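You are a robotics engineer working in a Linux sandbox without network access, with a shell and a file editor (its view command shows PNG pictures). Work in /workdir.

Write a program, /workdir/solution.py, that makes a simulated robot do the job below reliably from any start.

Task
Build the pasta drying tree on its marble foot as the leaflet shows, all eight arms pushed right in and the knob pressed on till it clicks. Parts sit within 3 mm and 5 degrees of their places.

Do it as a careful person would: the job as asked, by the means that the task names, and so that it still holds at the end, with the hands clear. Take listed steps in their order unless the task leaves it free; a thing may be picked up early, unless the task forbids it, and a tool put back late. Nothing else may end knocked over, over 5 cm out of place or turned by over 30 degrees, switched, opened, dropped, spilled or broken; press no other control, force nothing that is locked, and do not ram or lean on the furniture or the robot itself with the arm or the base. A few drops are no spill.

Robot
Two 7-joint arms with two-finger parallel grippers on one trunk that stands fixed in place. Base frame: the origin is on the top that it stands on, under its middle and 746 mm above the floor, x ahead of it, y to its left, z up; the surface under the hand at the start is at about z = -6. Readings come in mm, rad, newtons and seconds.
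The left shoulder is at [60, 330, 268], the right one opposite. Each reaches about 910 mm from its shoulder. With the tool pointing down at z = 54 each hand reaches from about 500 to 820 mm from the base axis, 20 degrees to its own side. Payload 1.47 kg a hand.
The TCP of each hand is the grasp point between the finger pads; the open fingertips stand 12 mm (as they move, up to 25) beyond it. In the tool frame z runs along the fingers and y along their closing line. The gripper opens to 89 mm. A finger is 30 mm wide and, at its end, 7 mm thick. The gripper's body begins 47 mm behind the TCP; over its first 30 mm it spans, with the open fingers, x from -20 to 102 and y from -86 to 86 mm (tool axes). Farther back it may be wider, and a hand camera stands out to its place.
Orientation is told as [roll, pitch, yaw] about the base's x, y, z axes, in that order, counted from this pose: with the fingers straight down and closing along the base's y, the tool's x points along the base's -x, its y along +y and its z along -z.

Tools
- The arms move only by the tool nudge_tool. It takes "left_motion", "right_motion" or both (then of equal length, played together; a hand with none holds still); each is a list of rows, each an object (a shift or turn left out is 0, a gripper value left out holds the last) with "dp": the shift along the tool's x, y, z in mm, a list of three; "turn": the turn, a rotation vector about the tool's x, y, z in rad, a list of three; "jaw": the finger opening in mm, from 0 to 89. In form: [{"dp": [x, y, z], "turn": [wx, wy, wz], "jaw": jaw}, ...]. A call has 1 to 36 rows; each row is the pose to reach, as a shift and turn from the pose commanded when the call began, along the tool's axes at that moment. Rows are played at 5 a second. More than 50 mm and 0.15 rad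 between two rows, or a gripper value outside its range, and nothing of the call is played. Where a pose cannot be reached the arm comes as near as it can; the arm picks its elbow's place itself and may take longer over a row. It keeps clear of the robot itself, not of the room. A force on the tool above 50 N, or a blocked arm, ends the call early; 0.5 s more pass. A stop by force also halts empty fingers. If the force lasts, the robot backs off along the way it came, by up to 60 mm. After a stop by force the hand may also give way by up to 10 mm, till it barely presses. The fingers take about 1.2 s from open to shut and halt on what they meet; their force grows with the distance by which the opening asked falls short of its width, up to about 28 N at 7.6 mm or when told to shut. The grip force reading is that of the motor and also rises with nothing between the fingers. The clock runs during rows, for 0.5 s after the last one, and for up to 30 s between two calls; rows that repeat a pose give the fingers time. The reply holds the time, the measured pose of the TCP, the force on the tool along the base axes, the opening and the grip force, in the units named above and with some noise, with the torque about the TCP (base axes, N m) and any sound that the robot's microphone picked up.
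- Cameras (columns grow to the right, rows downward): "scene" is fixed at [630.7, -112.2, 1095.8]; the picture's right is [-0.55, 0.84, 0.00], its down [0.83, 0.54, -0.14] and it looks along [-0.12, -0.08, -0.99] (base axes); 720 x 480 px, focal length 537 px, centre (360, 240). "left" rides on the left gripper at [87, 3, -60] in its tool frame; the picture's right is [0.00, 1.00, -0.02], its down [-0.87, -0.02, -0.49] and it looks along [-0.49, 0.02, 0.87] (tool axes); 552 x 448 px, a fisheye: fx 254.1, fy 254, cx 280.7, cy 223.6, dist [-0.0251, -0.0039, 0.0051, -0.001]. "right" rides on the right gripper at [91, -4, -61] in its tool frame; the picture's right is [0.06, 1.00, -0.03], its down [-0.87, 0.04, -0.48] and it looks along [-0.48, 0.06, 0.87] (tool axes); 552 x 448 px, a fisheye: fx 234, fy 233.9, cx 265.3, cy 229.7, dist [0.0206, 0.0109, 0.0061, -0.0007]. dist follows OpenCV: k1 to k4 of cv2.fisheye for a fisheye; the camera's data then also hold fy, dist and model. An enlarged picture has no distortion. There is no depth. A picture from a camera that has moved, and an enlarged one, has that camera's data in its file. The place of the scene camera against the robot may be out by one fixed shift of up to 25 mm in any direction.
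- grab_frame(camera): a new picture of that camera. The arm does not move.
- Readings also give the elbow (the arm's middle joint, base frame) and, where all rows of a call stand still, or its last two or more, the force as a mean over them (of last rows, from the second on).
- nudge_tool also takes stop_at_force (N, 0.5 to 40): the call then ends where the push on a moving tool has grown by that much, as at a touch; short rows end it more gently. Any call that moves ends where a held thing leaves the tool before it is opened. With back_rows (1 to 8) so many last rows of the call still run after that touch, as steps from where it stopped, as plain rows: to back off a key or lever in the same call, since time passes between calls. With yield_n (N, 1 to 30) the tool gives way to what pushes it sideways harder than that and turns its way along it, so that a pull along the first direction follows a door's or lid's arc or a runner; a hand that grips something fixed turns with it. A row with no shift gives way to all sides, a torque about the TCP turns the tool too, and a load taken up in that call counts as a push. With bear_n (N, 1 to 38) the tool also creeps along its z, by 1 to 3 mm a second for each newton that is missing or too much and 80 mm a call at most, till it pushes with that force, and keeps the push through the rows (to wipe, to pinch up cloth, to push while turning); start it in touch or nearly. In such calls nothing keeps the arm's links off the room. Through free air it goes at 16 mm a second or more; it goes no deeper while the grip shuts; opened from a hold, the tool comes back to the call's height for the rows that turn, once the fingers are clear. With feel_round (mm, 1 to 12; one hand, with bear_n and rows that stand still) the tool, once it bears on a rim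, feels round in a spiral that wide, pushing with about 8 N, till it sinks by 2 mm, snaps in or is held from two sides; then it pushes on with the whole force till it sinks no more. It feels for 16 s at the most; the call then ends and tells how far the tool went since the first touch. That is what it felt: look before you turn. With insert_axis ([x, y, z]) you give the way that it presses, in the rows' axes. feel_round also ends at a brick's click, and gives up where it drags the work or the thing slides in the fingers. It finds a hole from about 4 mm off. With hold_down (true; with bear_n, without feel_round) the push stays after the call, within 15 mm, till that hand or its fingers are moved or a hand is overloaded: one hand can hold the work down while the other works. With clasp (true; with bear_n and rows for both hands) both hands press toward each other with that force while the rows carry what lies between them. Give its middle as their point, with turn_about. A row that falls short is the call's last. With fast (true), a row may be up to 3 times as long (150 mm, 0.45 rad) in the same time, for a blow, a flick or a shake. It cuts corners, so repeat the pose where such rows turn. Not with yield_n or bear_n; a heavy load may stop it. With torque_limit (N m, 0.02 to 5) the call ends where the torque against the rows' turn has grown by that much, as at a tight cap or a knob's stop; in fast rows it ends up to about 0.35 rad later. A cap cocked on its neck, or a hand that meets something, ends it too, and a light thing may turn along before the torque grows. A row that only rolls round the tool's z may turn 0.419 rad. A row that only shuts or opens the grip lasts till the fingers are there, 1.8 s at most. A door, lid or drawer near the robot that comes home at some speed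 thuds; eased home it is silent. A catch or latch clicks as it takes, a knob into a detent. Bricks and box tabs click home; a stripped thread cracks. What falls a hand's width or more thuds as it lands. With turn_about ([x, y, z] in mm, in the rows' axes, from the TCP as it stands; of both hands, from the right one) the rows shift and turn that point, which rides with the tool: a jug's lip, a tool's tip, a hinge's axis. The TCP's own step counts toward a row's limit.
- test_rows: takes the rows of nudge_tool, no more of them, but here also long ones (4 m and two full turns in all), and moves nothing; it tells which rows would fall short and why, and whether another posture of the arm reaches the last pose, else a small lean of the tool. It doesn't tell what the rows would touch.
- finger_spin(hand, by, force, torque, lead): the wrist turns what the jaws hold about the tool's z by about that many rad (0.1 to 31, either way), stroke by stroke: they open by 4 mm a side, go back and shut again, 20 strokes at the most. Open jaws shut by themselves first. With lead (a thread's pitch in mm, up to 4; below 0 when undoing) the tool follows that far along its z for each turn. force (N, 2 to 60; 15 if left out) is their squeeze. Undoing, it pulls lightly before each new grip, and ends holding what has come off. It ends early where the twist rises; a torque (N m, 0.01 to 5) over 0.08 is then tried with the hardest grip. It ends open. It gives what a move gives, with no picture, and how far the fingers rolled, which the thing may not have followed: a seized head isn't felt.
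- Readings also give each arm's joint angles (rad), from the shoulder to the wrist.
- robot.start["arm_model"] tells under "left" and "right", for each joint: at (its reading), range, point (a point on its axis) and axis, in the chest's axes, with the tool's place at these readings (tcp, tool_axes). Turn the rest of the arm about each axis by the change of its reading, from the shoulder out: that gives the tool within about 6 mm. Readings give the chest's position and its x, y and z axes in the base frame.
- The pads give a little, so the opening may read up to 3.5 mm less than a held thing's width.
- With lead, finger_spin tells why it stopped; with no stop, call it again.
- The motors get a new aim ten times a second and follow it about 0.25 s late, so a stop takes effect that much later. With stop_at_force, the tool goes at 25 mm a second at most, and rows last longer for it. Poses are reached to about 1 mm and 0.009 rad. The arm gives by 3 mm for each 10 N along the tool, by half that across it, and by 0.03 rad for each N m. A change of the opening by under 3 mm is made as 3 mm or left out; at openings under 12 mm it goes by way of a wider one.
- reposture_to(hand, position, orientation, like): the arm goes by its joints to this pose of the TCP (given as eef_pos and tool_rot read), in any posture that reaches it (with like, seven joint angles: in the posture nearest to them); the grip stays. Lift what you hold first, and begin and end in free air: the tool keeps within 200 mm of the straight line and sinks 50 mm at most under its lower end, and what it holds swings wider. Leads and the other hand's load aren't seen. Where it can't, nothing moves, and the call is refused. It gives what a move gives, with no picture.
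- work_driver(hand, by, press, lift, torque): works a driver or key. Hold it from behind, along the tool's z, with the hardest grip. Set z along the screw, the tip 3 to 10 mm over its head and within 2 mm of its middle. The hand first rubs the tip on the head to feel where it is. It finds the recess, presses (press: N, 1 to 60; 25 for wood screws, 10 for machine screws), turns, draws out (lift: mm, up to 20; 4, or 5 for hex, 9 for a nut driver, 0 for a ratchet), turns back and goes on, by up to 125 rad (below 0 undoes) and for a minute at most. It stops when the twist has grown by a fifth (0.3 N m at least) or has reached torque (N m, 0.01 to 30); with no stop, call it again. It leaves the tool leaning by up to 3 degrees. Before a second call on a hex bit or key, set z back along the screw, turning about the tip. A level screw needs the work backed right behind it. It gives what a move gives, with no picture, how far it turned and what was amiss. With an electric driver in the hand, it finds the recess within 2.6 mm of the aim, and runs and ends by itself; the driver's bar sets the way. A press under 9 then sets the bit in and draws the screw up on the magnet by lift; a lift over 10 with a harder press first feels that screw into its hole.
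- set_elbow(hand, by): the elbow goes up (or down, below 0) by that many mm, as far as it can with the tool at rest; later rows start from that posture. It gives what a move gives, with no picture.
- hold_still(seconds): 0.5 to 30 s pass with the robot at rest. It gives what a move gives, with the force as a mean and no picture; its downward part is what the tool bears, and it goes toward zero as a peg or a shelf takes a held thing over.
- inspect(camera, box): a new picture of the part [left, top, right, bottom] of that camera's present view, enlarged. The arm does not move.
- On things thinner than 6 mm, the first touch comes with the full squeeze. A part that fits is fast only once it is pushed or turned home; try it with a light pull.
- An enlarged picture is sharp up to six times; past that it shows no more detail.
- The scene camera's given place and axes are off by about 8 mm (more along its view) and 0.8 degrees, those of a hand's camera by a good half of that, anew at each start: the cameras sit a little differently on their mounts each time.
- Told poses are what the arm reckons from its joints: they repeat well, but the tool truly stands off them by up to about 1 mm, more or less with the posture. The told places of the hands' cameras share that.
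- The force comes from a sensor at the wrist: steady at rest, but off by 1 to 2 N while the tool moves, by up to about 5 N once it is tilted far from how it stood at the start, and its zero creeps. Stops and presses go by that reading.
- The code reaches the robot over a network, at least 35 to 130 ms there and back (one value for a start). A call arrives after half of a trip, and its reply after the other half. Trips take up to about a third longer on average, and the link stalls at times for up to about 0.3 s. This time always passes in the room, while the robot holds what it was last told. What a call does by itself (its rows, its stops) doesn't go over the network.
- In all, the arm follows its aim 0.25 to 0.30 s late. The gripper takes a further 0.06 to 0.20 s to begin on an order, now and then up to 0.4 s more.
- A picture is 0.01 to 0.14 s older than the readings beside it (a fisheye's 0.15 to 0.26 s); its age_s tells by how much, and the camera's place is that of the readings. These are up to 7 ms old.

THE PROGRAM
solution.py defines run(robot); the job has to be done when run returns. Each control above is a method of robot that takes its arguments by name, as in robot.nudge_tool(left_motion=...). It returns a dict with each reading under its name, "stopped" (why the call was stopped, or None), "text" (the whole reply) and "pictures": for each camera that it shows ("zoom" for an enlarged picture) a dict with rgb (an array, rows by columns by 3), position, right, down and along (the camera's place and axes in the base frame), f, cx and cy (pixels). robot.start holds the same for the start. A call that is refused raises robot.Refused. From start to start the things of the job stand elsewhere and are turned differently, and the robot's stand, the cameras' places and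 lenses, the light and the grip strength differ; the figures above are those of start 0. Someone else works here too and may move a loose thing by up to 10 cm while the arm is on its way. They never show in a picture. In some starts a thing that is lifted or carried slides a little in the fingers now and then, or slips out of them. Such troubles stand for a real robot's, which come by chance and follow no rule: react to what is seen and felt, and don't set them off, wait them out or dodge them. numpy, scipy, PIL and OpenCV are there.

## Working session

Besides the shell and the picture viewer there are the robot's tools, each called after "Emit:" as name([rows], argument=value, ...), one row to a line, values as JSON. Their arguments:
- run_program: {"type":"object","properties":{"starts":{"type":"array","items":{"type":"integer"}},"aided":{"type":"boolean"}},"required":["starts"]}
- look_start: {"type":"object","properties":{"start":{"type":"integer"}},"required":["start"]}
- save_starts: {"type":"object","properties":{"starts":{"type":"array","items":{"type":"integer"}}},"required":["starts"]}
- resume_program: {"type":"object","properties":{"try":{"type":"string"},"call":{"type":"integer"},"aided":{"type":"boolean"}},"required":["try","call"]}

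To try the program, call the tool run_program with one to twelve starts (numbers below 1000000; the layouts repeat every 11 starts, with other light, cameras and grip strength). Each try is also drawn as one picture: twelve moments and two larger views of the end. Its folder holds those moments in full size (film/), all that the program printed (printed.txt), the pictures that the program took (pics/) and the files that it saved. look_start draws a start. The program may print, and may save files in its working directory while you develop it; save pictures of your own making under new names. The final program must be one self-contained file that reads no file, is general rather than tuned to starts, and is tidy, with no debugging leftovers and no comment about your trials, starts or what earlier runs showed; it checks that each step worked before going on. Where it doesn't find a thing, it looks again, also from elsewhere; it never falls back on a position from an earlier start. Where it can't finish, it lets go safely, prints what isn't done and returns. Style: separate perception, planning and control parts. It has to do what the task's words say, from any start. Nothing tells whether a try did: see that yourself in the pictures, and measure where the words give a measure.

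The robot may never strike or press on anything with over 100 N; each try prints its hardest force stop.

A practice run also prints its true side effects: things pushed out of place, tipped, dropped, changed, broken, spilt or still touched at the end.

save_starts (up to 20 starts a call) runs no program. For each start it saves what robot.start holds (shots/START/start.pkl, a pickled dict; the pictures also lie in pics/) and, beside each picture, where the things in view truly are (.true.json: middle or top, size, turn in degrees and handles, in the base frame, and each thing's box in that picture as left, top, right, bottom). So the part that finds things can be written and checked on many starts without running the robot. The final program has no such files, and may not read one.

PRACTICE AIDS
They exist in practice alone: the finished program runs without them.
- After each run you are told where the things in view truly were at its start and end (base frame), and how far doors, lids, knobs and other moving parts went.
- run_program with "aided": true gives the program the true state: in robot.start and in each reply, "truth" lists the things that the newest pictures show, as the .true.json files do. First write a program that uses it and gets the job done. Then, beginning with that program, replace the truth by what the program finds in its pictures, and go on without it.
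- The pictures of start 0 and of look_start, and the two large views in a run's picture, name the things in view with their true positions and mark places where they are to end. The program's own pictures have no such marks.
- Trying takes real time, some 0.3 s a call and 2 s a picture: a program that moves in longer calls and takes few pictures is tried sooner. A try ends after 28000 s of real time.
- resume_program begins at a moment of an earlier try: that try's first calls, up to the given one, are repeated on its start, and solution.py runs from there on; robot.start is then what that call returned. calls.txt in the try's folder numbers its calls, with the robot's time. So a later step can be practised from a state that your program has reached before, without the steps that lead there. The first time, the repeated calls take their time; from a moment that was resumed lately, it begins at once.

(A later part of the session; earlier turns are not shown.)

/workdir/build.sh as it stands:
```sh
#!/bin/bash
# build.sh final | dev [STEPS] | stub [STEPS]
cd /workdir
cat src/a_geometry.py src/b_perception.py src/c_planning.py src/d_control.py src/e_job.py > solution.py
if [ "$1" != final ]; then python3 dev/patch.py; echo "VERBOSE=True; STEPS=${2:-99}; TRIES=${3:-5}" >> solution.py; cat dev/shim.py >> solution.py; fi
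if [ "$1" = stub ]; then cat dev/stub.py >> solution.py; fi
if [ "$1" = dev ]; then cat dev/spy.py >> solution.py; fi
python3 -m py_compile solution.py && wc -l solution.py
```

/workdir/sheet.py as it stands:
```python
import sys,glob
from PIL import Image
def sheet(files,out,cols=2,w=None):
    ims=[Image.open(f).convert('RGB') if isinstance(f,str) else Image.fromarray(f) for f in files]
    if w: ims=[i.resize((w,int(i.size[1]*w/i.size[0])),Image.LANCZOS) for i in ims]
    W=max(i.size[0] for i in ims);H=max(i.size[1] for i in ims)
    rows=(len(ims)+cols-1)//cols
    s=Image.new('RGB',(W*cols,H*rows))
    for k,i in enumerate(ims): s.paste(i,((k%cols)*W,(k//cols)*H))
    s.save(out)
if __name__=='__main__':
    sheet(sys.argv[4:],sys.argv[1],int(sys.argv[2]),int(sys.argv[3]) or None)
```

Emit:
run_program(starts=[100,101,102,103,104,105,106,107,108,109,110,114])

```text
start 100: the program ran to its end; ended at 1761 s after 901 calls; force stops 0; side effects: none; picture: runs/059_start100/film.png
truly, at the start (base frame, mm): marble foot middle [394.0, -92.0, 4.0], turned -12.0 degrees; square post middle [498.0, 45.0, 4.0], turned 29.0 degrees; round head middle [555.0, -356.0, 28.0], turned 164.0 degrees; dowel arm middle [758.0, -275.0, 5.0], turned -145.0 degrees; dowel arm middle [736.0, -242.0, 8.0], turned -145.0 degrees; dowel arm middle [713.0, -209.0, 8.0], turned -145.0 degrees; dowel arm middle [690.0, -176.0, 5.0], turned -145.0 degrees; dowel arm middle [237.0, 22.0, 8.0], turned -127.0 degrees; dowel arm middle [198.0, 47.0, 8.0], turned -120.0 degrees; dowel arm middle [163.0, 67.0, 8.0], turned -120.0 degrees; dowel arm middle [127.0, 87.0, 8.0], turned -120.0 degrees; green knob middle [289.0, -32.0, 5.0], turned 138.0 degrees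; dowel rest middle [720.0, -227.0, 0.0], turned 102.0 degrees; leaflet middle [449.0, -616.0, 123.0], turned 140.0 degrees; dowel rest middle [180.0, 57.0, 0.0], turned 150.0 degrees
truly, at the end (base frame, mm): marble foot middle [393.0, -95.0, 4.0], turned 45.0 degrees; square post middle [393.0, -95.0, 83.0], turned -47.0 degrees; round head middle [393.0, -95.0, 188.0], turned -45.0 degrees; dowel arm middle [394.0, -1.0, 193.0], turned 89.0 degrees; dowel arm middle [459.0, -29.0, 192.0], turned 45.0 degrees; dowel arm middle [458.0, -162.0, 191.0], turned -46.0 degrees; dowel arm middle [392.0, -188.0, 194.0], turned -91.0 degrees; dowel arm middle [326.0, -160.0, 192.0], turned -136.0 degrees; dowel arm middle [327.0, -28.0, 192.0], turned 135.0 degrees; dowel arm middle [486.0, -96.0, 193.0], turned 179.0 degrees; dowel arm middle [300.0, -94.0, 192.0], turned -1.0 degrees; green knob middle [393.0, -95.0, 228.0], turned 40.0 degrees; leaflet middle [449.0, -616.0, 123.0], turned 140.0 degrees
Setback: the fingers met something above the dowel.

start 101: the program ran to its end; ended at 2011 s after 983 calls; force stops 0; side effects: none; picture: runs/059_start101/film.png
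truly, at the start (base frame, mm): marble foot middle [366.0, -98.0, 6.0], turned 26.0 degrees; square post middle [376.0, 114.0, 6.0], turned 41.0 degrees; round head middle [484.0, -317.0, 30.0], turned 143.0 degrees; dowel arm middle [678.0, -294.0, 10.0], turned -135.0 degrees; dowel arm middle [664.0, -272.0, 10.0], turned -135.0 degrees; dowel arm middle [623.0, -239.0, 10.0], turned -135.0 degrees; dowel arm middle [595.0, -211.0, 10.0], turned -135.0 degrees; dowel arm middle [224.0, 126.0, 10.0], turned -139.0 degrees; dowel arm middle [198.0, 156.0, 10.0], turned -139.0 degrees; dowel arm middle [172.0, 186.0, 10.0], turned -139.0 degrees; dowel arm middle [138.0, 232.0, 6.0], turned -145.0 degrees; green knob middle [182.0, -158.0, 8.0], turned 26.0 degrees; leaflet middle [335.0, -579.0, 124.0], turned 128.0 degrees; dowel rest middle [636.0, -253.0, 2.0], turned 135.0 degrees; dowel rest middle [185.0, 171.0, 2.0], turned 131.0 degrees
truly, at the end (base frame, mm): marble foot middle [367.0, -100.0, 6.0], turned -46.0 degrees; square post middle [367.0, -100.0, 84.0], turned 133.0 degrees; round head middle [367.0, -100.0, 185.0], turned 133.0 degrees; dowel arm middle [370.0, -10.0, 189.0], turned 88.0 degrees; dowel arm middle [458.0, -104.0, 189.0], turned -3.0 degrees; dowel arm middle [305.0, -34.0, 188.0], turned -47.0 degrees; dowel arm middle [301.0, -162.0, 188.0], turned 43.0 degrees; dowel arm middle [433.0, -38.0, 188.0], turned -137.0 degrees; dowel arm middle [429.0, -166.0, 188.0], turned 133.0 degrees; dowel arm middle [277.0, -97.0, 189.0], turned -2.0 degrees; dowel arm middle [366.0, -192.0, 188.0], turned 90.0 degrees; green knob middle [367.0, -100.0, 224.0], turned 166.0 degrees; leaflet middle [335.0, -579.0, 124.0], turned 128.0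 degrees; dowel rest middle [636.0, -253.0, 2.0], turned 135.0 degrees
Setback: the post slipped out of the fingers.

start 102: the program ran to its end; ended at 1511 s after 837 calls; force stops 0; side effects: none; picture: runs/059_start102/film.png
truly, at the start (base frame, mm): marble foot middle [165.0, 62.0, 4.0], turned 83.0 degrees; square post middle [379.0, 41.0, 4.0], turned -169.0 degrees; round head middle [48.0, -147.0, 31.0], turned 154.0 degrees; dowel arm middle [274.0, -226.0, 9.0], turned -165.0 degrees; dowel arm middle [258.0, -185.0, 9.0], turned -165.0 degrees; dowel arm middle [247.0, -143.0, 9.0], turned -165.0 degrees; dowel arm middle [235.0, -101.0, 9.0], turned -165.0 degrees; dowel arm middle [295.0, 334.0, 9.0], turned -148.0 degrees; dowel arm middle [273.0, 372.0, 9.0], turned -148.0 degrees; dowel arm middle [250.0, 409.0, 9.0], turned -148.0 degrees; dowel arm middle [227.0, 446.0, 9.0], turned -148.0 degrees; dowel rest middle [261.0, 390.0, 0.0], turned 122.0 degrees; dowel rest middle [252.0, -164.0, 0.0], turned 105.0 degrees
truly, at the end (base frame, mm): marble foot middle [240.0, 68.0, 4.0], turned -94.0 degrees; square post middle [240.0, 68.0, 90.0], turned -6.0 degrees; round head middle [240.0, 68.0, 203.0], turned -4.0 degrees; dowel arm middle [139.0, 76.0, 207.0], turned -5.0 degrees; dowel arm middle [341.0, 60.0, 207.0], turned 175.0 degrees; dowel arm middle [232.0, -32.0, 207.0], turned 85.0 degrees; dowel arm middle [248.0, 169.0, 206.0], turned -95.0 degrees; dowel arm middle [163.0, 3.0, 206.0], turned 40.0 degrees; dowel arm middle [305.0, -9.0, 209.0], turned 130.0 degrees; dowel arm middle [175.0, 145.0, 208.0], turned -50.0 degrees; dowel arm middle [317.0, 133.0, 208.0], turned -140.0 degrees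; green knob middle [240.0, 68.0, 246.0], turned -129.0 degrees; dowel rest middle [262.0, 390.0, 0.0], turned 122.0 degrees
Setback: the fingers met something above the knob.
Setback: the fingers shut to 0.0 mm, which is not the knob.
Setback: the knob is not where it was.

start 103: the program ran to its end; ended at 1411 s after 807 calls; force stops 0; side effects: none; picture: runs/059_start103/film.png
truly, at the start (base frame, mm): marble foot middle [171.0, 89.0, 9.0], turned -89.0 degrees; square post middle [335.0, 194.0, 9.0], turned 178.0 degrees; round head middle [32.0, -130.0, 36.0], turned 96.0 degrees; dowel arm middle [236.0, -218.0, 14.0], turned -169.0 degrees; dowel arm middle [228.0, -174.0, 14.0], turned -169.0 degrees; dowel arm middle [219.0, -130.0, 14.0], turned -169.0 degrees; dowel arm middle [211.0, -87.0, 14.0], turned -169.0 degrees; dowel arm middle [223.0, 359.0, 14.0], turned -167.0 degrees; dowel arm middle [213.0, 403.0, 14.0], turned -167.0 degrees; dowel arm middle [203.0, 446.0, 14.0], turned -167.0 degrees; dowel arm middle [188.0, 511.0, 9.0], turned -173.0 degrees; green knob middle [-4.0, 190.0, 11.0], turned 62.0 degrees; dowel rest middle [208.0, 424.0, 5.0], turned 103.0 degrees; dowel rest middle [224.0, -152.0, 5.0], turned 101.0 degrees
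truly, at the end (base frame, mm): marble foot middle [266.0, 83.0, 9.0], turned 91.0 degrees; square post middle [266.0, 83.0, 97.0], turned -91.0 degrees; round head middle [266.0, 83.0, 212.0], turned 0.0 degrees; dowel arm middle [163.0, 83.0, 216.0], turned 0.0 degrees; dowel arm middle [267.0, 185.0, 215.0], turned -91.0 degrees; dowel arm middle [369.0, 82.0, 216.0], turned 179.0 degrees; dowel arm middle [267.0, -20.0, 215.0], turned -90.0 degrees; dowel arm middle [193.0, 10.0, 215.0], turned 45.0 degrees; dowel arm middle [339.0, 10.0, 216.0], turned 135.0 degrees; dowel arm middle [194.0, 155.0, 216.0], turned -45.0 degrees; dowel arm middle [339.0, 155.0, 217.0], turned -136.0 degrees; green knob middle [266.0, 83.0, 256.0], turned 135.0 degrees; dowel rest middle [208.0, 424.0, 5.0], turned 103.0 degrees
Setback: the knob has not clicked.

start 104: the program ran to its end; ended at 1220 s after 727 calls; force stops 0; side effects: none; picture: runs/059_start104/film.png
truly, at the start (base frame, mm): marble foot middle [325.0, -178.0, 7.0], turned -81.0 degrees; square post middle [487.0, 33.0, 7.0], turned 134.0 degrees; round head middle [458.0, -310.0, 31.0], turned 140.0 degrees; dowel arm middle [638.0, -278.0, 11.0], turned -143.0 degrees; dowel arm middle [615.0, -247.0, 11.0], turned -143.0 degrees; dowel arm middle [591.0, -215.0, 11.0], turned -143.0 degrees; dowel arm middle [567.0, -184.0, 11.0], turned -143.0 degrees; dowel arm middle [290.0, 134.0, 11.0], turned -177.0 degrees; dowel arm middle [288.0, 173.0, 11.0], turned -177.0 degrees; dowel arm middle [286.0, 213.0, 11.0], turned -177.0 degrees; dowel arm middle [284.0, 252.0, 11.0], turned -177.0 degrees; green knob middle [177.0, -3.0, 8.0], turned -78.0 degrees; leaflet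 middle [309.0, -545.0, 119.0], turned 124.0 degrees; dowel rest middle [287.0, 193.0, 3.0], turned 93.0 degrees; dowel rest middle [603.0, -231.0, 3.0], turned 127.0 degrees
truly, at the end (base frame, mm): marble foot middle [341.0, -155.0, 7.0], turned -65.0 degrees; square post middle [341.0, -155.0, 84.0], turned -157.0 degrees; round head middle [341.0, -155.0, 186.0], turned -155.0 degrees; dowel arm middle [309.0, -241.0, 192.0], turned -110.0 degrees; dowel arm middle [255.0, -123.0, 192.0], turned 160.0 degrees; dowel arm middle [258.0, -193.0, 191.0], turned 25.0 degrees; dowel arm middle [378.0, -238.0, 190.0], turned 114.0 degrees; dowel arm middle [303.0, -72.0, 190.0], turned -66.0 degrees; dowel arm middle [424.0, -117.0, 189.0], turned -155.0 degrees; dowel arm middle [372.0, -70.0, 192.0], turned -110.0 degrees; dowel arm middle [426.0, -187.0, 191.0], turned 159.0 degrees; green knob middle [341.0, -155.0, 226.0], turned 160.0 degrees; leaflet middle [309.0, -545.0, 119.0], turned 124.0 degrees; dowel rest middle [603.0, -231.0, 3.0], turned 127.0 degrees; dowel rest middle [287.0, 193.0, 3.0], turned 93.0 degrees

start 105: the program ran to its end; ended at 2502 s after 1348 calls; force stops 0; side effects: none; picture: runs/059_start105/film.png
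truly, at the start (base frame, mm): marble foot middle [417.0, -119.0, 5.0], turned 138.0 degrees; square post middle [525.0, 19.0, 5.0], turned 55.0 degrees; round head middle [462.0, -355.0, 31.0], turned 33.0 degrees; dowel arm middle [683.0, -231.0, 9.0], turned -118.0 degrees; dowel arm middle [646.0, -211.0, 9.0], turned -118.0 degrees; dowel arm middle [608.0, -191.0, 9.0], turned -118.0 degrees; dowel arm middle [571.0, -171.0, 9.0], turned -118.0 degrees; dowel arm middle [274.0, 6.0, 9.0], turned -167.0 degrees; dowel arm middle [265.0, 47.0, 9.0], turned -167.0 degrees; dowel arm middle [255.0, 88.0, 9.0], turned -167.0 degrees; dowel arm middle [245.0, 130.0, 9.0], turned -167.0 degrees; green knob middle [172.0, -132.0, 6.0], turned 43.0 degrees; dowel rest middle [260.0, 68.0, 0.0], turned 103.0 degrees; leaflet middle [298.0, -510.0, 115.0], turned 138.0 degrees; dowel rest middle [627.0, -201.0, 0.0], turned 152.0 degrees
truly, at the end (base frame, mm): marble foot middle [412.0, -110.0, 5.0], turned 140.0 degrees; square post middle [411.0, -110.0, 89.0], turned -130.0 degrees; round head middle [411.0, -110.0, 199.0], turned 50.0 degrees; dowel arm middle [683.0, -231.0, 9.0], turned -118.0 degrees; dowel arm middle [646.0, -211.0, 9.0], turned -118.0 degrees; dowel arm middle [608.0, -191.0, 9.0], turned -118.0 degrees; dowel arm middle [571.0, -171.0, 9.0], turned -118.0 degrees; dowel arm middle [274.0, 6.0, 9.0], turned -167.0 degrees; dowel arm middle [265.0, 47.0, 9.0], turned -167.0 degrees; dowel arm middle [255.0, 88.0, 9.0], turned -167.0 degrees; dowel arm middle [245.0, 130.0, 9.0], turned -167.0 degrees; green knob middle [172.0, -132.0, 6.0], turned 43.0 degrees; leaflet middle [298.0, -510.0, 115.0], turned 138.0 degrees; dowel rest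 middle [627.0, -201.0, 0.0], turned 152.0 degrees
Setback: the head won't go onto the post.
Setback: the right hand was held up (stopped in row 4 (right hand): the held thing left the tool; the commanded pose is now the measured one).
Setback: no head is to be seen.
Setback: no head is to be seen.
Setback: no head is to be seen.
Setback: no head is to be seen.
Setback: no head is to be seen.
Setback: no head is to be seen.
Setback: no head is to be seen.
Setback: no head is to be seen.
Setback: no head is to be seen.
Setback: no head is to be seen.
Setback: no head is to be seen.
Setback: no head is to be seen.
Setback: no head is to be seen.
Setback: no head is to be seen.
Setback: no head is to be seen.
Setback: no head is to be seen.
Setback: no head is to be seen.
Setback: no head is to be seen.
Setback: no head is to be seen.
Setback: no head is to be seen.
Setback: no head is to be seen.
Setback: no head is to be seen.
Not done: the head, laying the knob ready, arm 1, arm 2, arm 3, arm 4, arm 5, arm 6, arm 7, arm 8, setting the arms straight, the knob, pressing the knob on, squaring the head

start 106: the program ran to its end; ended at 1415 s after 822 calls; force stops 0; side effects: none; picture: runs/059_start106/film.png
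truly, at the start (base frame, mm): marble foot middle [431.0, -69.0, 9.0], turned 162.0 degrees; square post middle [520.0, 50.0, 9.0], turned 47.0 degrees; round head middle [416.0, -339.0, 34.0], turned -69.0 degrees; dowel arm middle [681.0, -183.0, 13.0], turned -128.0 degrees; dowel arm middle [649.0, -158.0, 13.0], turned -128.0 degrees; dowel arm middle [618.0, -134.0, 13.0], turned -128.0 degrees; dowel arm middle [587.0, -109.0, 13.0], turned -128.0 degrees; dowel arm middle [225.0, 162.0, 11.0], turned -96.0 degrees; dowel arm middle [186.0, 167.0, 13.0], turned -96.0 degrees; dowel arm middle [146.0, 171.0, 13.0], turned -96.0 degrees; dowel arm middle [107.0, 175.0, 10.0], turned -96.0 degrees; green knob middle [203.0, -2.0, 11.0], turned 63.0 degrees; leaflet middle [316.0, -494.0, 128.0], turned 138.0 degrees; dowel rest middle [634.0, -146.0, 5.0], turned 142.0 degrees; dowel rest middle [165.0, 165.0, 5.0], turned 152.0 degrees
truly, at the end (base frame, mm): marble foot middle [432.0, -72.0, 9.0], turned 67.0 degrees; square post middle [432.0, -72.0, 88.0], turned 155.0 degrees; round head middle [432.0, -72.0, 191.0], turned -113.0 degrees; dowel arm middle [466.0, -158.0, 196.0], turned -69.0 degrees; dowel arm middle [347.0, -106.0, 195.0], turned 21.0 degrees; dowel arm middle [396.0, -157.0, 195.0], turned -113.0 degrees; dowel arm middle [348.0, -35.0, 195.0], turned -24.0 degrees; dowel arm middle [517.0, -109.0, 194.0], turned -23.0 degrees; dowel arm middle [469.0, 12.0, 195.0], turned 67.0 degrees; dowel arm middle [518.0, -39.0, 194.0], turned 21.0 degrees; dowel arm middle [399.0, 13.0, 196.0], turned 112.0 degrees; green knob middle [432.0, -72.0, 231.0], turned -6.0 degrees; leaflet middle [316.0, -494.0, 128.0], turned 138.0 degrees
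Setback: the left arm was stopped (stopped (left hand): the held thing left the tool; the commanded pose is now the measured one).

start 107: the program ran to its end; ended at 1484 s after 825 calls; force stops 0; side effects: none; picture: runs/059_start107/film.png
truly, at the start (base frame, mm): marble foot middle [158.0, 18.0, 5.0], turned 85.0 degrees; square post middle [325.0, 115.0, 5.0], turned 158.0 degrees; round head middle [85.0, -130.0, 31.0], turned -32.0 degrees; dowel arm middle [208.0, -333.0, 9.0], turned 144.0 degrees; dowel arm middle [233.0, -299.0, 9.0], turned 144.0 degrees; dowel arm middle [258.0, -265.0, 9.0], turned 144.0 degrees; dowel arm middle [283.0, -232.0, 9.0], turned 144.0 degrees; dowel arm middle [363.0, 278.0, 9.0], turned -162.0 degrees; dowel arm middle [350.0, 318.0, 9.0], turned -162.0 degrees; dowel arm middle [338.0, 358.0, 9.0], turned -162.0 degrees; dowel arm middle [325.0, 398.0, 9.0], turned -162.0 degrees; green knob middle [195.0, 220.0, 6.0], turned -131.0 degrees; dowel rest middle [344.0, 338.0, 1.0], turned 108.0 degrees; dowel rest middle [245.0, -282.0, 1.0], turned 54.0 degrees
truly, at the end (base frame, mm): marble foot middle [242.0, 13.0, 5.0], turned -173.0 degrees; square post middle [242.0, 13.0, 88.0], turned -85.0 degrees; round head middle [242.0, 13.0, 196.0], turned 7.0 degrees; dowel arm middle [317.0, -47.0, 201.0], turned 141.0 degrees; dowel arm middle [302.0, 89.0, 201.0], turned -129.0 degrees; dowel arm middle [181.0, -63.0, 200.0], turned 52.0 degrees; dowel arm middle [230.0, 110.0, 200.0], turned 97.0 degrees; dowel arm middle [338.0, 25.0, 199.0], turned 7.0 degrees; dowel arm middle [253.0, -83.0, 201.0], turned -84.0 degrees; dowel arm middle [145.0, 2.0, 201.0], turned 6.0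 degrees; dowel arm middle [166.0, 74.0, 202.0], turned -39.0 degrees; green knob middle [242.0, 13.0, 238.0], turned -20.0 degrees; dowel rest middle [344.0, 338.0, 1.0], turned 108.0 degrees; dowel rest middle [246.0, -283.0, 1.0], turned 53.0 degrees
Setback: the fingers shut to 17.5 mm, which is not the dowel.

start 108: the program ran to its end; ended at 1840 s after 972 calls; force stops 0; side effects: none; picture: runs/059_start108/film.png
truly, at the start (base frame, mm): marble foot middle [295.0, -41.0, 5.0], turned 132.0 degrees; square post middle [425.0, 112.0, 5.0], turned 41.0 degrees; round head middle [463.0, -261.0, 32.0], turned -115.0 degrees; dowel arm middle [701.0, -190.0, 10.0], turned -138.0 degrees; dowel arm middle [671.0, -158.0, 10.0], turned -138.0 degrees; dowel arm middle [642.0, -125.0, 10.0], turned -138.0 degrees; dowel arm middle [612.0, -92.0, 10.0], turned -138.0 degrees; dowel arm middle [235.0, 181.0, 10.0], turned -172.0 degrees; dowel arm middle [229.0, 224.0, 10.0], turned -172.0 degrees; dowel arm middle [222.0, 268.0, 10.0], turned -172.0 degrees; dowel arm middle [210.0, 336.0, 5.0], turned -163.0 degrees; green knob middle [112.0, 37.0, 7.0], turned 105.0 degrees; dowel rest middle [656.0, -141.0, 1.0], turned 132.0 degrees; leaflet middle [342.0, -484.0, 125.0], turned 142.0 degrees; dowel rest middle [225.0, 246.0, 1.0], turned 98.0 degrees
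truly, at the end (base frame, mm): marble foot middle [291.0, -52.0, 5.0], turned 168.0 degrees; square post middle [291.0, -52.0, 92.0], turned -104.0 degrees; round head middle [291.0, -52.0, 206.0], turned -12.0 degrees; dowel arm middle [346.0, -139.0, 211.0], turned -58.0 degrees; dowel arm middle [205.0, -107.0, 211.0], turned -148.0 degrees; dowel arm middle [236.0, 34.0, 210.0], turned 123.0 degrees; dowel arm middle [269.0, -152.0, 210.0], turned -103.0 degrees; dowel arm middle [313.0, 48.0, 210.0], turned -102.0 degrees; dowel arm middle [391.0, -74.0, 210.0], turned 168.0 degrees; dowel arm middle [192.0, -30.0, 210.0], turned -13.0 degrees; dowel arm middle [377.0, 3.0, 213.0], turned -147.0 degrees; green knob middle [291.0, -52.0, 250.0], turned 136.0 degrees; leaflet middle [342.0, -484.0, 125.0], turned 142.0 degrees; dowel rest middle [225.0, 246.0, 1.0], turned 98.0 degrees
Setback: the right hand was held up (None).

start 109: the program ran to its end; ended at 1368 s after 769 calls; force stops 0; side effects: none; picture: runs/059_start109/film.png
truly, at the start (base frame, mm): marble foot middle [349.0, -126.0, 7.0], turned 162.0 degrees; square post middle [446.0, -14.0, 7.0], turned -92.0 degrees; round head middle [333.0, -391.0, 32.0], turned 139.0 degrees; dowel arm middle [601.0, -298.0, 11.0], turned -155.0 degrees; dowel arm middle [578.0, -265.0, 11.0], turned -155.0 degrees; dowel arm middle [561.0, -228.0, 11.0], turned -155.0 degrees; dowel arm middle [546.0, -183.0, 11.0], turned -163.0 degrees; dowel arm middle [229.0, 46.0, 11.0], turned -163.0 degrees; dowel arm middle [217.0, 85.0, 11.0], turned -163.0 degrees; dowel arm middle [214.0, 126.0, 11.0], turned -163.0 degrees; dowel arm middle [194.0, 162.0, 11.0], turned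 -163.0 degrees; green knob middle [114.0, -166.0, 8.0], turned -125.0 degrees; dowel rest middle [211.0, 104.0, 3.0], turned 107.0 degrees; dowel rest middle [569.0, -246.0, 3.0], turned 115.0 degrees; leaflet middle [327.0, -605.0, 127.0], turned 142.0 degrees
truly, at the end (base frame, mm): marble foot middle [350.0, -129.0, 7.0], turned -110.0 degrees; square post middle [350.0, -129.0, 87.0], turned -22.0 degrees; round head middle [350.0, -129.0, 191.0], turned -110.0 degrees; dowel arm middle [390.0, -214.0, 196.0], turned -65.0 degrees; dowel arm middle [266.0, -169.0, 197.0], turned 25.0 degrees; dowel arm middle [311.0, -44.0, 196.0], turned -65.0 degrees; dowel arm middle [263.0, -97.0, 196.0], turned -20.0 degrees; dowel arm middle [438.0, -162.0, 196.0], turned 159.0 degrees; dowel arm middle [383.0, -42.0, 195.0], turned -110.0 degrees; dowel arm middle [318.0, -217.0, 195.0], turned 70.0 degrees; dowel arm middle [435.0, -90.0, 196.0], turned -156.0 degrees; green knob middle [350.0, -129.0, 232.0], turned 171.0 degrees; leaflet middle [327.0, -605.0, 127.0], turned 142.0 degrees; dowel rest middle [566.0, -246.0, 3.0], turned 116.0 degrees

start 110: the program ran to its end; ended at 1805 s after 974 calls; force stops 0; side effects: none; picture: runs/059_start110/film.png
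truly, at the start (base frame, mm): marble foot middle [251.0, -212.0, 6.0], turned 47.0 degrees; square post middle [446.0, -97.0, 6.0], turned -110.0 degrees; round head middle [377.0, -333.0, 31.0], turned 96.0 degrees; dowel arm middle [644.0, -260.0, 11.0], turned -110.0 degrees; dowel arm middle [606.0, -247.0, 11.0], turned -110.0 degrees; dowel arm middle [568.0, -233.0, 11.0], turned -110.0 degrees; dowel arm middle [541.0, -230.0, 11.0], turned -110.0 degrees; dowel arm middle [304.0, -15.0, 11.0], turned -125.0 degrees; dowel arm middle [271.0, 8.0, 11.0], turned -125.0 degrees; dowel arm middle [238.0, 31.0, 11.0], turned -125.0 degrees; dowel arm middle [205.0, 55.0, 11.0], turned -125.0 degrees; green knob middle [125.0, -48.0, 8.0], turned -172.0 degrees; leaflet middle [333.0, -643.0, 129.0], turned 135.0 degrees; dowel rest middle [255.0, 20.0, 2.0], turned 145.0 degrees; dowel rest middle [587.0, -240.0, 2.0], turned 160.0 degrees
truly, at the end (base frame, mm): marble foot middle [350.0, -174.0, 6.0], turned 116.0 degrees; square post middle [350.0, -174.0, 86.0], turned -64.0 degrees; round head middle [350.0, -174.0, 190.0], turned -154.0 degrees; dowel arm middle [438.0, -204.0, 196.0], turned 162.0 degrees; dowel arm middle [434.0, -133.0, 194.0], turned 26.0 degrees; dowel arm middle [319.0, -262.0, 196.0], turned 71.0 degrees; dowel arm middle [380.0, -86.0, 195.0], turned -109.0 degrees; dowel arm middle [309.0, -90.0, 193.0], turned -64.0 degrees; dowel arm middle [266.0, -215.0, 194.0], turned -154.0 degrees; dowel arm middle [391.0, -258.0, 193.0], turned 116.0 degrees; dowel arm middle [262.0, -144.0, 193.0], turned 161.0 degrees; green knob middle [350.0, -174.0, 230.0], turned -168.0 degrees; leaflet middle [333.0, -643.0, 129.0], turned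 135.0 degrees; dowel rest middle [587.0, -240.0, 2.0], turned 160.0 degrees
Setback: the post slipped out of the fingers.
Setback: the left arm was stopped (stopped (left hand): the held thing left the tool; the commanded pose is now the measured one).

start 114: the program ran to its end; ended at 1418 s after 796 calls; force stops 0; side effects: none; picture: runs/059_start114/film.png
truly, at the start (base frame, mm): marble foot middle [171.0, 89.0, 9.0], turned -89.0 degrees; square post middle [335.0, 194.0, 9.0], turned 178.0 degrees; round head middle [32.0, -130.0, 36.0], turned 96.0 degrees; dowel arm middle [236.0, -218.0, 14.0], turned -169.0 degrees; dowel arm middle [228.0, -174.0, 14.0], turned -169.0 degrees; dowel arm middle [219.0, -130.0, 14.0], turned -169.0 degrees; dowel arm middle [211.0, -87.0, 14.0], turned -169.0 degrees; dowel arm middle [223.0, 359.0, 14.0], turned -167.0 degrees; dowel arm middle [213.0, 403.0, 14.0], turned -167.0 degrees; dowel arm middle [203.0, 446.0, 14.0], turned -167.0 degrees; dowel arm middle [188.0, 511.0, 9.0], turned -173.0 degrees; green knob middle [-4.0, 190.0, 11.0], turned 62.0 degrees; dowel rest middle [208.0, 424.0, 5.0], turned 103.0 degrees; dowel rest middle [224.0, -152.0, 5.0], turned 101.0 degrees
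truly, at the end (base frame, mm): marble foot middle [264.0, 81.0, 9.0], turned 95.0 degrees; square post middle [264.0, 81.0, 97.0], turned -87.0 degrees; round head middle [264.0, 81.0, 212.0], turned 4.0 degrees; dowel arm middle [162.0, 74.0, 216.0], turned 4.0 degrees; dowel arm middle [367.0, 88.0, 216.0], turned -176.0 degrees; dowel arm middle [271.0, -22.0, 215.0], turned 94.0 degrees; dowel arm middle [257.0, 183.0, 215.0], turned -86.0 degrees; dowel arm middle [342.0, 13.0, 216.0], turned 139.0 degrees; dowel arm middle [332.0, 159.0, 217.0], turned -131.0 degrees; dowel arm middle [197.0, 3.0, 216.0], turned 49.0 degrees; dowel arm middle [186.0, 148.0, 218.0], turned -41.0 degrees; green knob middle [264.0, 81.0, 256.0], turned 129.0 degrees; dowel rest middle [208.0, 424.0, 5.0], turned 103.0 degrees
```

```bash
cd /workdir && md5sum solution.py && rm -rf src_059 && cp -r src src_059 && ls runs/059_start105 && cat /tmp/u.py | head -40; ls runs/059_start105/pics | wc -l; head -c 600 runs/059_start105/calls.txt
```

```text
4162a43c6653ff9d667e1c2ec0471a48  solution.py
calls.txt
film
film.png
pics
printed.txt
solution.py
import re,glob,numpy as np,sys
num=lambda s:np.array([float(x) for x in re.findall(r'-?\d+\.?\d*(?:e-?\d+)?',s)])
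for run in sorted(glob.glob(sys.argv[1])):
    try: L=open(run+'/printed.txt',errors='ignore').read().split('\n')
    except Exception: continue
    rows=[]; grip=None
    for l in L:
        m=re.match(r'   \. (\d+) (unhook|grasp) nud (\w) (\S+) \[(.*?)\] F \[(.*?)\] M \[(.*?)\]',l)
        if m:
            r=(m[3],num(m[5]),num(m[6]),num(m[7]))
            if m[2]=='grasp': grip=r; rows=[]
            else: rows.append(r)
        m=re.match(r'lift \[(.*?)\] \[\(\[(.*?)\], (\S+), (\d+)\).*?\] \[\(\[(.*?)\], (\S+), (\d+)\)',l)
        if m and rows:
            d,c,yaw,c2=num(m[1]),num(m[2]),np.radians(float(m[3])),num(m[5])
            lat=np.array([np.cos(yaw),np.sin(yaw),0]); lat*=np.sign((d-c)@lat); al=np.cross([0,0,1],lat)
            H=[r for r in rows if r[0]!=grip[0]]; G=[r for r in rows if r[0]==grip[0]]
            h=min(H,key=lambda r:r[1][2]); f=lambda p:'(%3.0f,%3.0f)'%((p-c)@al,(p-c)@lat)
            print(run[5:],'grip',f(grip[1]),'pin',f(h[1]),'%4.1f'%h[2][2],'F',[int(-r[2][2]) for r in G[:2]+G[2:][-1:]],'M',[round(float((r[3]-grip[3])@lat),2) for r in G[:2]+G[2:][-1:]],'dz',[round(float(r[1][2]-grip[1][2])) for r in G[:2]+G[2:][-1:]],'OK' if c2[2]-c[2]<3 else 'no')
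1046
1 1.9 s nudge_tool
2 3.1 s nudge_tool
3 5.3 s reposture_to
4 7.5 s reposture_to
5 9.7 s reposture_to
6 11.9 s reposture_to
7 14.2 s reposture_to
8 15.8 s reposture_to
9 17.1 s nudge_tool
10 17.2 s grab_frame
11 17.6 s inspect
12 18.1 s inspect
13 18.6 s inspect
14 20.5 s reposture_to
15 22.0 s reposture_to
16 23.4 s reposture_to
17 25.6 s reposture_to
18 27.6 s nudge_tool
19 27.7 s grab_frame
20 27.9 s inspect
21 30.0 s reposture_to
22 31.2 s nudge_tool
23 31.3 s inspect
24 32.7 s reposture_to
25 34.1 s reposture_to
26 35.4 s nudge_tool
27 35.5 s inspect
28 37.9 s reposture_to
29 39.1 s nudge_
```

View /workdir/runs/059_start105/film.png

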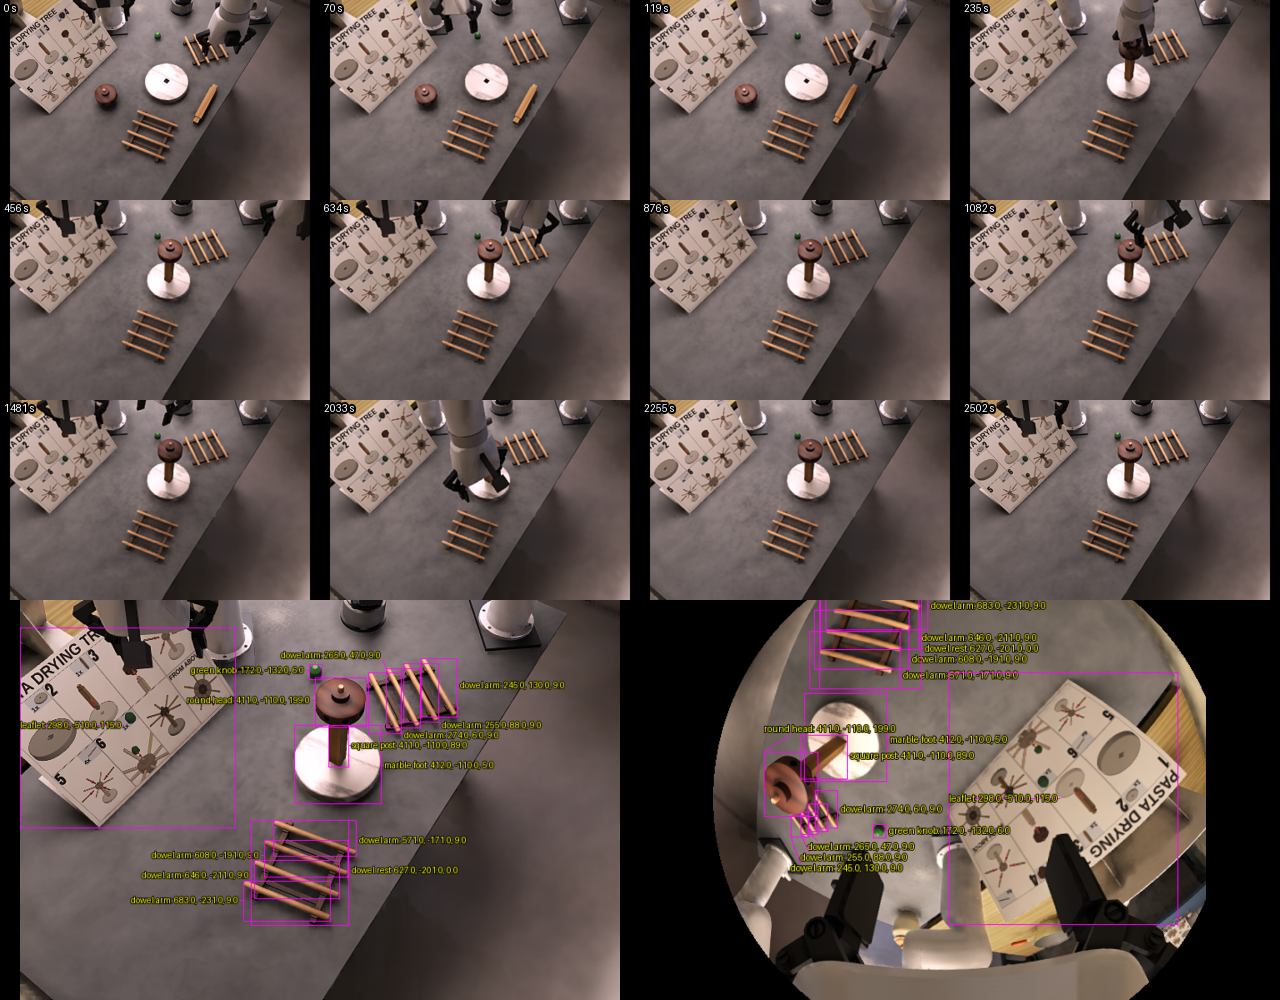

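```bash
cd /workdir && awk '$2>150 && $2<215 {printf "%s:%s:%s ", $1,$2,substr($4,1,3)}' runs/059_start105/calls.txt; echo; echo; awk '$2>290 && $2<345 {printf "%s:%s:%s ", $1,$2,substr($4,1,3)}' runs/059_start105/calls.txt; echo; ls runs/059_start105/pics | grep png | sed -n 28,75p | tr '\n' ' '; cat dev/mkresume.py; cat dev/shim.py | head -70
```

```text
110:150.1:nud 111:151.7:nud 112:153.6:rep 113:154.9:rep 114:156.2:rep 115:157.5:nud 116:159.1:nud 117:159.2:ins 118:160.8:nud 119:160.9:ins 120:163.7:nud 121:167.4:nud 122:169.2:nud 123:171.8:nud 124:173.7:nud 125:176.0:rep 126:177.6:rep 127:178.8:nud 128:180.5:nud 129:180.6:ins 130:181.1:ins 131:183.6:nud 132:184.8:nud 133:187.8:nud 134:189.2:nud 135:189.3:ins 136:192.2:nud 137:193.4:nud 138:195.0:nud 139:196.4:nud 140:196.5:ins 141:199.2:nud 142:202.3:nud 143:203.7:nud 144:203.8:ins 145:206.5:nud 146:207.7:nud 147:209.5:nud 148:210.9:nud 149:211.0:ins 150:213.8:nud 

201:291.4:nud 202:291.5:ins 203:294.4:nud 204:295.6:nud 205:297.5:nud 206:298.9:nud 207:299.0:ins 208:301.7:nud 209:302.9:nud 210:304.3:nud 211:305.7:nud 212:305.8:ins 213:308.7:nud 214:309.9:nud 215:311.6:nud 216:313.0:nud 217:313.1:ins 218:315.8:nud 219:317.0:nud 220:318.6:nud 221:320.1:nud 222:320.2:ins 223:323.1:nud 224:324.3:nud 225:326.2:nud 226:327.6:nud 227:327.7:ins 228:330.7:nud 229:331.9:nud 230:333.5:nud 231:334.9:nud 232:335.1:ins 233:338.0:nud 234:339.2:nud 235:341.1:nud 236:342.5:nud 
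086_zoom.png 087_zoom.png 088_zoom.png 089_zoom.png 090_zoom.png 091_zoom.png 099_left.png 1004_left.png 1005_zoom.png 1006_zoom.png 1007_zoom.png 100_zoom.png 1011_left.png 1012_zoom.png 1013_zoom.png 1019_right.png 101_zoom.png 1020_zoom.png 1024_right.png 1025_zoom.png 1026_zoom.png 1031_left.png 1032_zoom.png 1033_zoom.png 1038_right.png 1039_zoom.png 1044_right.png 1045_zoom.png 1048_right.png 1049_zoom.png 1050_zoom.png 1057_left.png 1058_zoom.png 1059_zoom.png 1060_zoom.png 1064_left.png 1065_zoom.png 1066_zoom.png 1072_right.png 1073_zoom.png 1076_right.png 1077_zoom.png 1078_zoom.png 1083_left.png 1084_zoom.png 1085_zoom.png 1091_right.png 1092_zoom.png """python3 dev/mkresume.py RUN STEP EXPFILE : dev build + state of that step + experiment(job)"""
import sys,pickle,os,base64
run,step,exp=sys.argv[1],int(sys.argv[2]),sys.argv[3]
os.system('./build.sh dev 99 '+(sys.argv[4] if len(sys.argv)>4 else '4'))
e=[e for e in pickle.load(open(f'runs/{run}/log.pkl','rb')) if e['f']=='state' and e['step']==step][0]
import glob
st=pickle.load(open(sorted(glob.glob('shots/*/start.pkl'))[0],'rb'))
n=run.split('start')[1]
if os.path.exists(f'shots/{n}/start.pkl'): st=pickle.load(open(f'shots/{n}/start.pkl','rb'))
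else: print('no shot of this start: lenses wrong')
lens={h:{k:v for k,v in st['pictures'][h].items() if k!='rgb'} for h in('left','right')}
import numpy as np, json
def plain(x):
    if isinstance(x,np.ndarray): return {'__a':x.tolist()}
    if isinstance(x,set): return {'__s':[int(i) for i in x]}
    if isinstance(x,dict): return {k:plain(v) for k,v in x.items()}
    if isinstance(x,(list,tuple)): return [plain(v) for v in x]
    if isinstance(x,np.generic): return x.item()
    return x
blob=json.dumps(plain(dict(e,lens=lens,shape=list(st['pictures']['left']['rgb'].shape),start={k:st[k] for k in('arm_model','chest axes','chest position')})))
print('state at call',e['call'])
open('solution.py','a').write('''
import json as _js
_S=_js.loads(%r,object_hook=lambda d:np.array(d['__a']) if '__a' in d else set(d['__s']) if '__s' in d else d)
'''%blob+open(exp).read()+'''
def run(robot):
    R=type('R',(),dict(__getattr__=lambda s,k:getattr(robot,k)))()
    R.start=dict(_S['start'],**{k:v for k,v in robot.start.items() if k!='pictures'},pictures={h:dict(l,rgb=np.zeros(_S['shape'])) for h,l in _S['lens'].items()})
    job=D.job=Job(R); vars(job.world).update(_S['world']); job.sight.mounts.update(_S['mounts']); job.rig.offset=_S['offset']; job.rig.aim={h:job.rig.pose(h) for h in OTHER}
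    for h in OTHER: job.arms[h].__init__(R.start,h,job.sight.mounts[h])
    try: experiment(job)
    except Exception: print(_tb.format_exc()[-1500:])
    try: D.log.append(dict(f='end',views=[],truth=sum([robot.grab_frame(camera=c).get('truth') or [] for c in('scene','left','right')],[]),world=wmeta(job.world)))
    except Exception: pass
    _pk.dump(D.log,open('log.pkl','wb')); print(' '*2000)
''')

# ---------------- dev shim
import pickle as _pk, time as _tm, traceback as _tb, sys as _sys
np.set_printoptions(precision=1,suppress=True,linewidth=220)
D=type('D',(),dict(n=0,truth=[],log=[],t0=_tm.time(),job=None))
_call=Rig.call
def call(self,control,**a):
    try: r=_call(self,control,**a)
    except Setback:
        print('   . REFUSED',control,{k:np.round(v,2).tolist() for k,v in a.items() if k in('position','orientation','like')},self.posture(a['hand']).tolist() if 'hand' in a else ''); raise
    D.n+=1
    if r.get('pictures'):
        for k,p in r['pictures'].items(): p['n']=D.n; p['name']=k; p['truth']=r.get('truth')
        if r.get('truth'): D.truth=r['truth']
    elif VERBOSE:
        f=_sys._getframe(1)
        while f.f_code.co_name in('move','reach','travel','go','grip','move_both','begin'): f=f.f_back
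        for h in [h for h in OTHER if h+'_motion' in a or a.get('hand')==h]:
            ex=[x[:150] for x in r['text'].split('\n') if not x.startswith(('left_','right_','chest','time','head pan')) and 'joints allow' not in x]
            print('   .',D.n,f.f_code.co_name,control[:3],h[0],r['time'],np.array(r[h+'_eef_pos']),'F',self.force(h),'M',r[h+'_moment'],'o',r[h+'_opening'],('dq %.2f'%np.abs(self.posture(h)-a['like']).max()) if 'like' in a else '',ex or '')
    return r
Rig.call=call
NAMES={'foot':'marble foot','socket':'marble foot','post':'square post','head':'round head','dowel':'dowel arm','knob':'green knob'}
def true_pose(kind,t,w,guess=None):
    c=np.array(t['centre'],float); y=t['yaw']*DEG; s=w.scale
    def near(y,per): return y if guess is None else bearing(axis(guess,0))+wrap(y-bearing(axis(guess,0)),per)
    if kind in('foot','socket'): return pose([c[0],c[1],(c[2]+13*s+t['foot_top_z'][1])/2],UP*near(y,np.pi/2))
    if kind=='head': return pose(c-UP*38.5*s,UP*near(y,np.pi/4))
    if kind=='knob': return pose(c-UP*14.5*s,UP*near(0,1e-6))
    if kind=='post' and (t['tilt']<30 or t['tilt']>150): return pose(c,UP*near(y,np.pi/2))
    d=heading(y+(np.pi/2 if kind=='post' else 0))
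    if guess is not None and d@axis(guess)<0: d=-d
    return pose_along(c,d)
def vmeta(v): return dict(n=v.picture['n'],name=v.picture['name'],camera=v.camera,hands=list(v.hands),truth=v.picture['truth'])
def wmeta(w): return _pk.loads(_pk.dumps(vars(w)))
def state(job): return _pk.loads(_pk.dumps(dict(world=vars(job.world),mounts=job.sight.mounts,offset=job.rig.offset,aim=job.rig.aim,call=D.n)))
def run(robot):
    job=D.job=Job(robot)
    try:
        for k,(name,step) in enumerate(job.steps()[:STEPS]):
            print('##',name.replace(' ','_'),'call',D.n,'t',job.rig.reading['time'],'real',int(_tm.time()-D.t0))
            D.log.append(dict(f='state',step=k,views=[],**state(job)))
            if not job.attempt(step,TRIES): print('GAVE UP'); break
        else:
            if STEPS>20: job.attempt(job.leave)
    except Exception: print(_tb.format_exc()[-1500:])
    try: D.log.append(dict(f='end',views=[],truth=sum([robot.grab_frame(camera=c).get('truth') or [] for c in('scene','left','right')],[]),world=wmeta(job.world)))
    except Exception: pass
    _pk.dump(D.log,open('log.pkl','wb'))
    print(' '*2000+'\n'+'## end call',D.n,'t',job.rig.reading['time'],'real',int(_tm.time()-D.t0),'cpu',int(_tm.process_time()),'filled',len(job.world.filled))
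```

```bash
cd /workdir && P=runs/059_start105/pics; python3 sheet.py pics/s.png 3 400 $P/117_zoom.png $P/119_zoom.png $P/129_zoom.png $P/130_zoom.png $P/135_zoom.png $P/140_zoom.png; ./build.sh dev 5 2
```

```text
2508 solution.pyTraceback (most recent call last):
  File "/workdir/sheet.py", line 12, in <module>
    sheet(sys.argv[4:],sys.argv[1],int(sys.argv[2]),int(sys.argv[3]) or None)
    ~~~~~^^^^^^^^^^^^^^^^^^^^^^^^^^^^^^^^^^^^^^^^^^^^^^^^^^^^^^^^^^^^^^^^^^^^
  File "/workdir/sheet.py", line 4, in sheet
    ims=[Image.open(f).convert('RGB') if isinstance(f,str) else Image.fromarray(f) for f in files]
         ~~~~~~~~~~^^^
    fp = builtins.open(filename, "rb")
FileNotFoundError: [Errno 2] No such file or directory: 'runs/059_start105/pics/117_zoom.png'
```

View /workdir/pics/s.png

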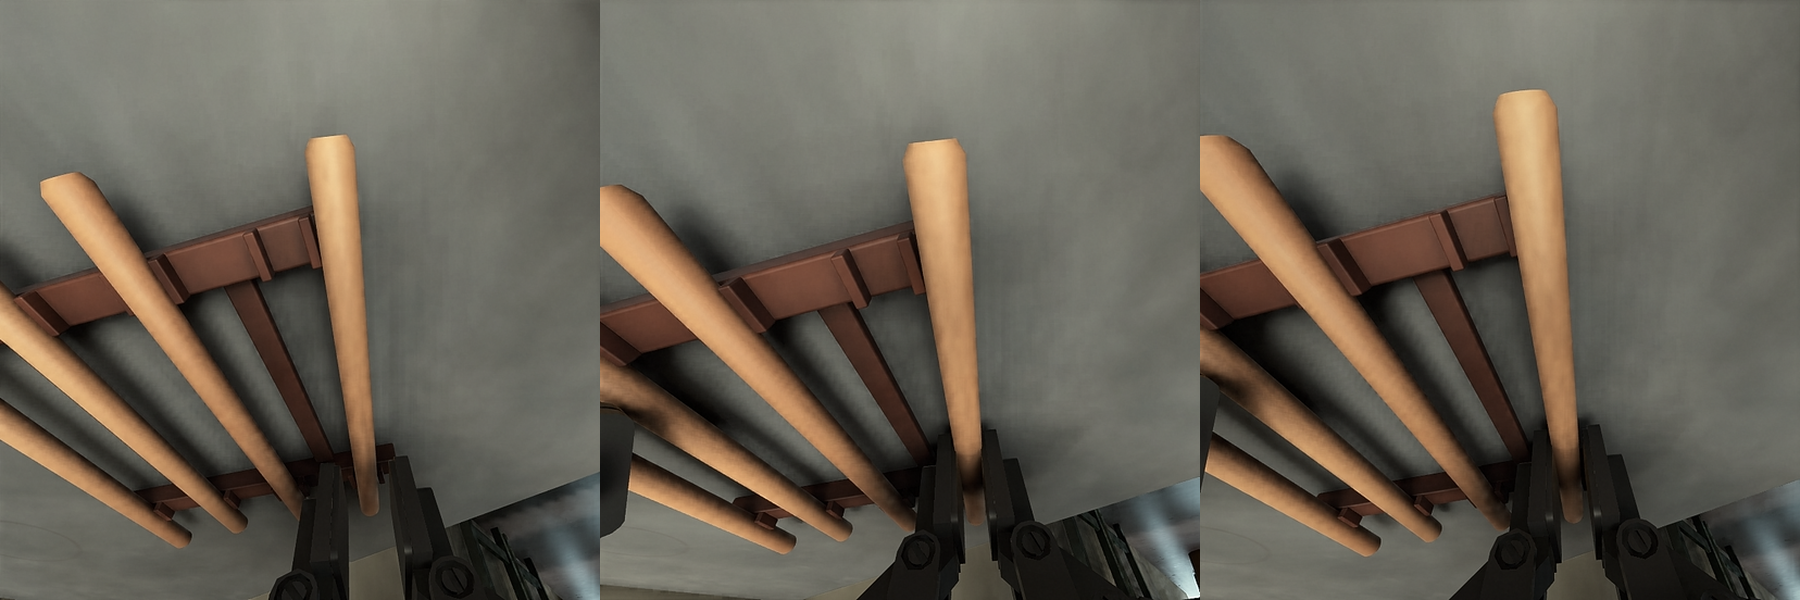

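Emit:
run_program(starts=[105], aided=true)

```text
start 105: the program ran to its end; ended at 235 s after 158 calls; force stops 0; side effects: none; picture: runs/060_start105/film.png
truly, at the start (base frame, mm): marble foot middle [417.0, -119.0, 5.0], turned 138.0 degrees; square post middle [525.0, 19.0, 5.0], turned 55.0 degrees; round head middle [462.0, -355.0, 31.0], turned 33.0 degrees; dowel arm middle [683.0, -231.0, 9.0], turned -118.0 degrees; dowel arm middle [646.0, -211.0, 9.0], turned -118.0 degrees; dowel arm middle [608.0, -191.0, 9.0], turned -118.0 degrees; dowel arm middle [571.0, -171.0, 9.0], turned -118.0 degrees; dowel arm middle [274.0, 6.0, 9.0], turned -167.0 degrees; dowel arm middle [265.0, 47.0, 9.0], turned -167.0 degrees; dowel arm middle [255.0, 88.0, 9.0], turned -167.0 degrees; dowel arm middle [245.0, 130.0, 9.0], turned -167.0 degrees; green knob middle [172.0, -132.0, 6.0], turned 43.0 degrees; dowel rest middle [260.0, 68.0, 0.0], turned 103.0 degrees; leaflet middle [298.0, -510.0, 115.0], turned 138.0 degrees; dowel rest middle [627.0, -201.0, 0.0], turned 152.0 degrees
truly, at the end (base frame, mm): marble foot middle [411.0, -110.0, 5.0], turned 139.0 degrees; square post middle [411.0, -110.0, 89.0], turned -131.0 degrees; round head middle [411.0, -110.0, 199.0], turned 49.0 degrees; dowel arm middle [683.0, -231.0, 9.0], turned -118.0 degrees; dowel arm middle [646.0, -211.0, 9.0], turned -118.0 degrees; dowel arm middle [608.0, -191.0, 9.0], turned -118.0 degrees; dowel arm middle [571.0, -171.0, 9.0], turned -118.0 degrees; dowel arm middle [274.0, 6.0, 9.0], turned -167.0 degrees; dowel arm middle [265.0, 47.0, 9.0], turned -167.0 degrees; dowel arm middle [255.0, 88.0, 9.0], turned -167.0 degrees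; dowel arm middle [245.0, 130.0, 9.0], turned -167.0 degrees; green knob middle [172.0, -132.0, 6.0], turned 43.0 degrees; dowel rest middle [260.0, 68.0, 0.0], turned 103.0 degrees; dowel rest middle [627.0, -201.0, 0.0], turned 152.0 degrees
1] o 29.6  
   . 152 set_head nud r 230.1 [ 411.6 -109.6  244.9] F [0.8 0.1 0.2] M [0.0, 0.13, 0.0] o 29.6  
   . 153 let_go nud r 232.0 [ 411.6 -109.6  244.9] F [ 0.8  0.1 -0.1] M [0.0, 0.07, 0.01] o 50.0  
   . 154 let_go nud r 233.6 [ 411.3 -110.   300. ] F [ 0.5 -0.   0.9] M [-0.03, 0.07, 0.01] o 50.0  
  fit see_head head n [155] mark 0.73 at [ 411.5 -109.5  159.7] moved [ 0.4 -0.1  0.3] [0.1 0.2 0. ] err [ 0.5  0.5 -0.4] yaw 0.2 tilt 0.1/0
                                                                                                                                                                                                                                                                                                                                                                                                                                                                                                                                                                                                                                                                                                                                                                                                                                                                                                                                                                                                                                                                                                                                                                                                                                                                                                                                                                                                                                                                                                                                                                                                                                                                                                                                                                         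                                                                                                                                                                                                                                                                                                       
## end call 155 t 233.6 real 316 cpu 26 filled 0
```

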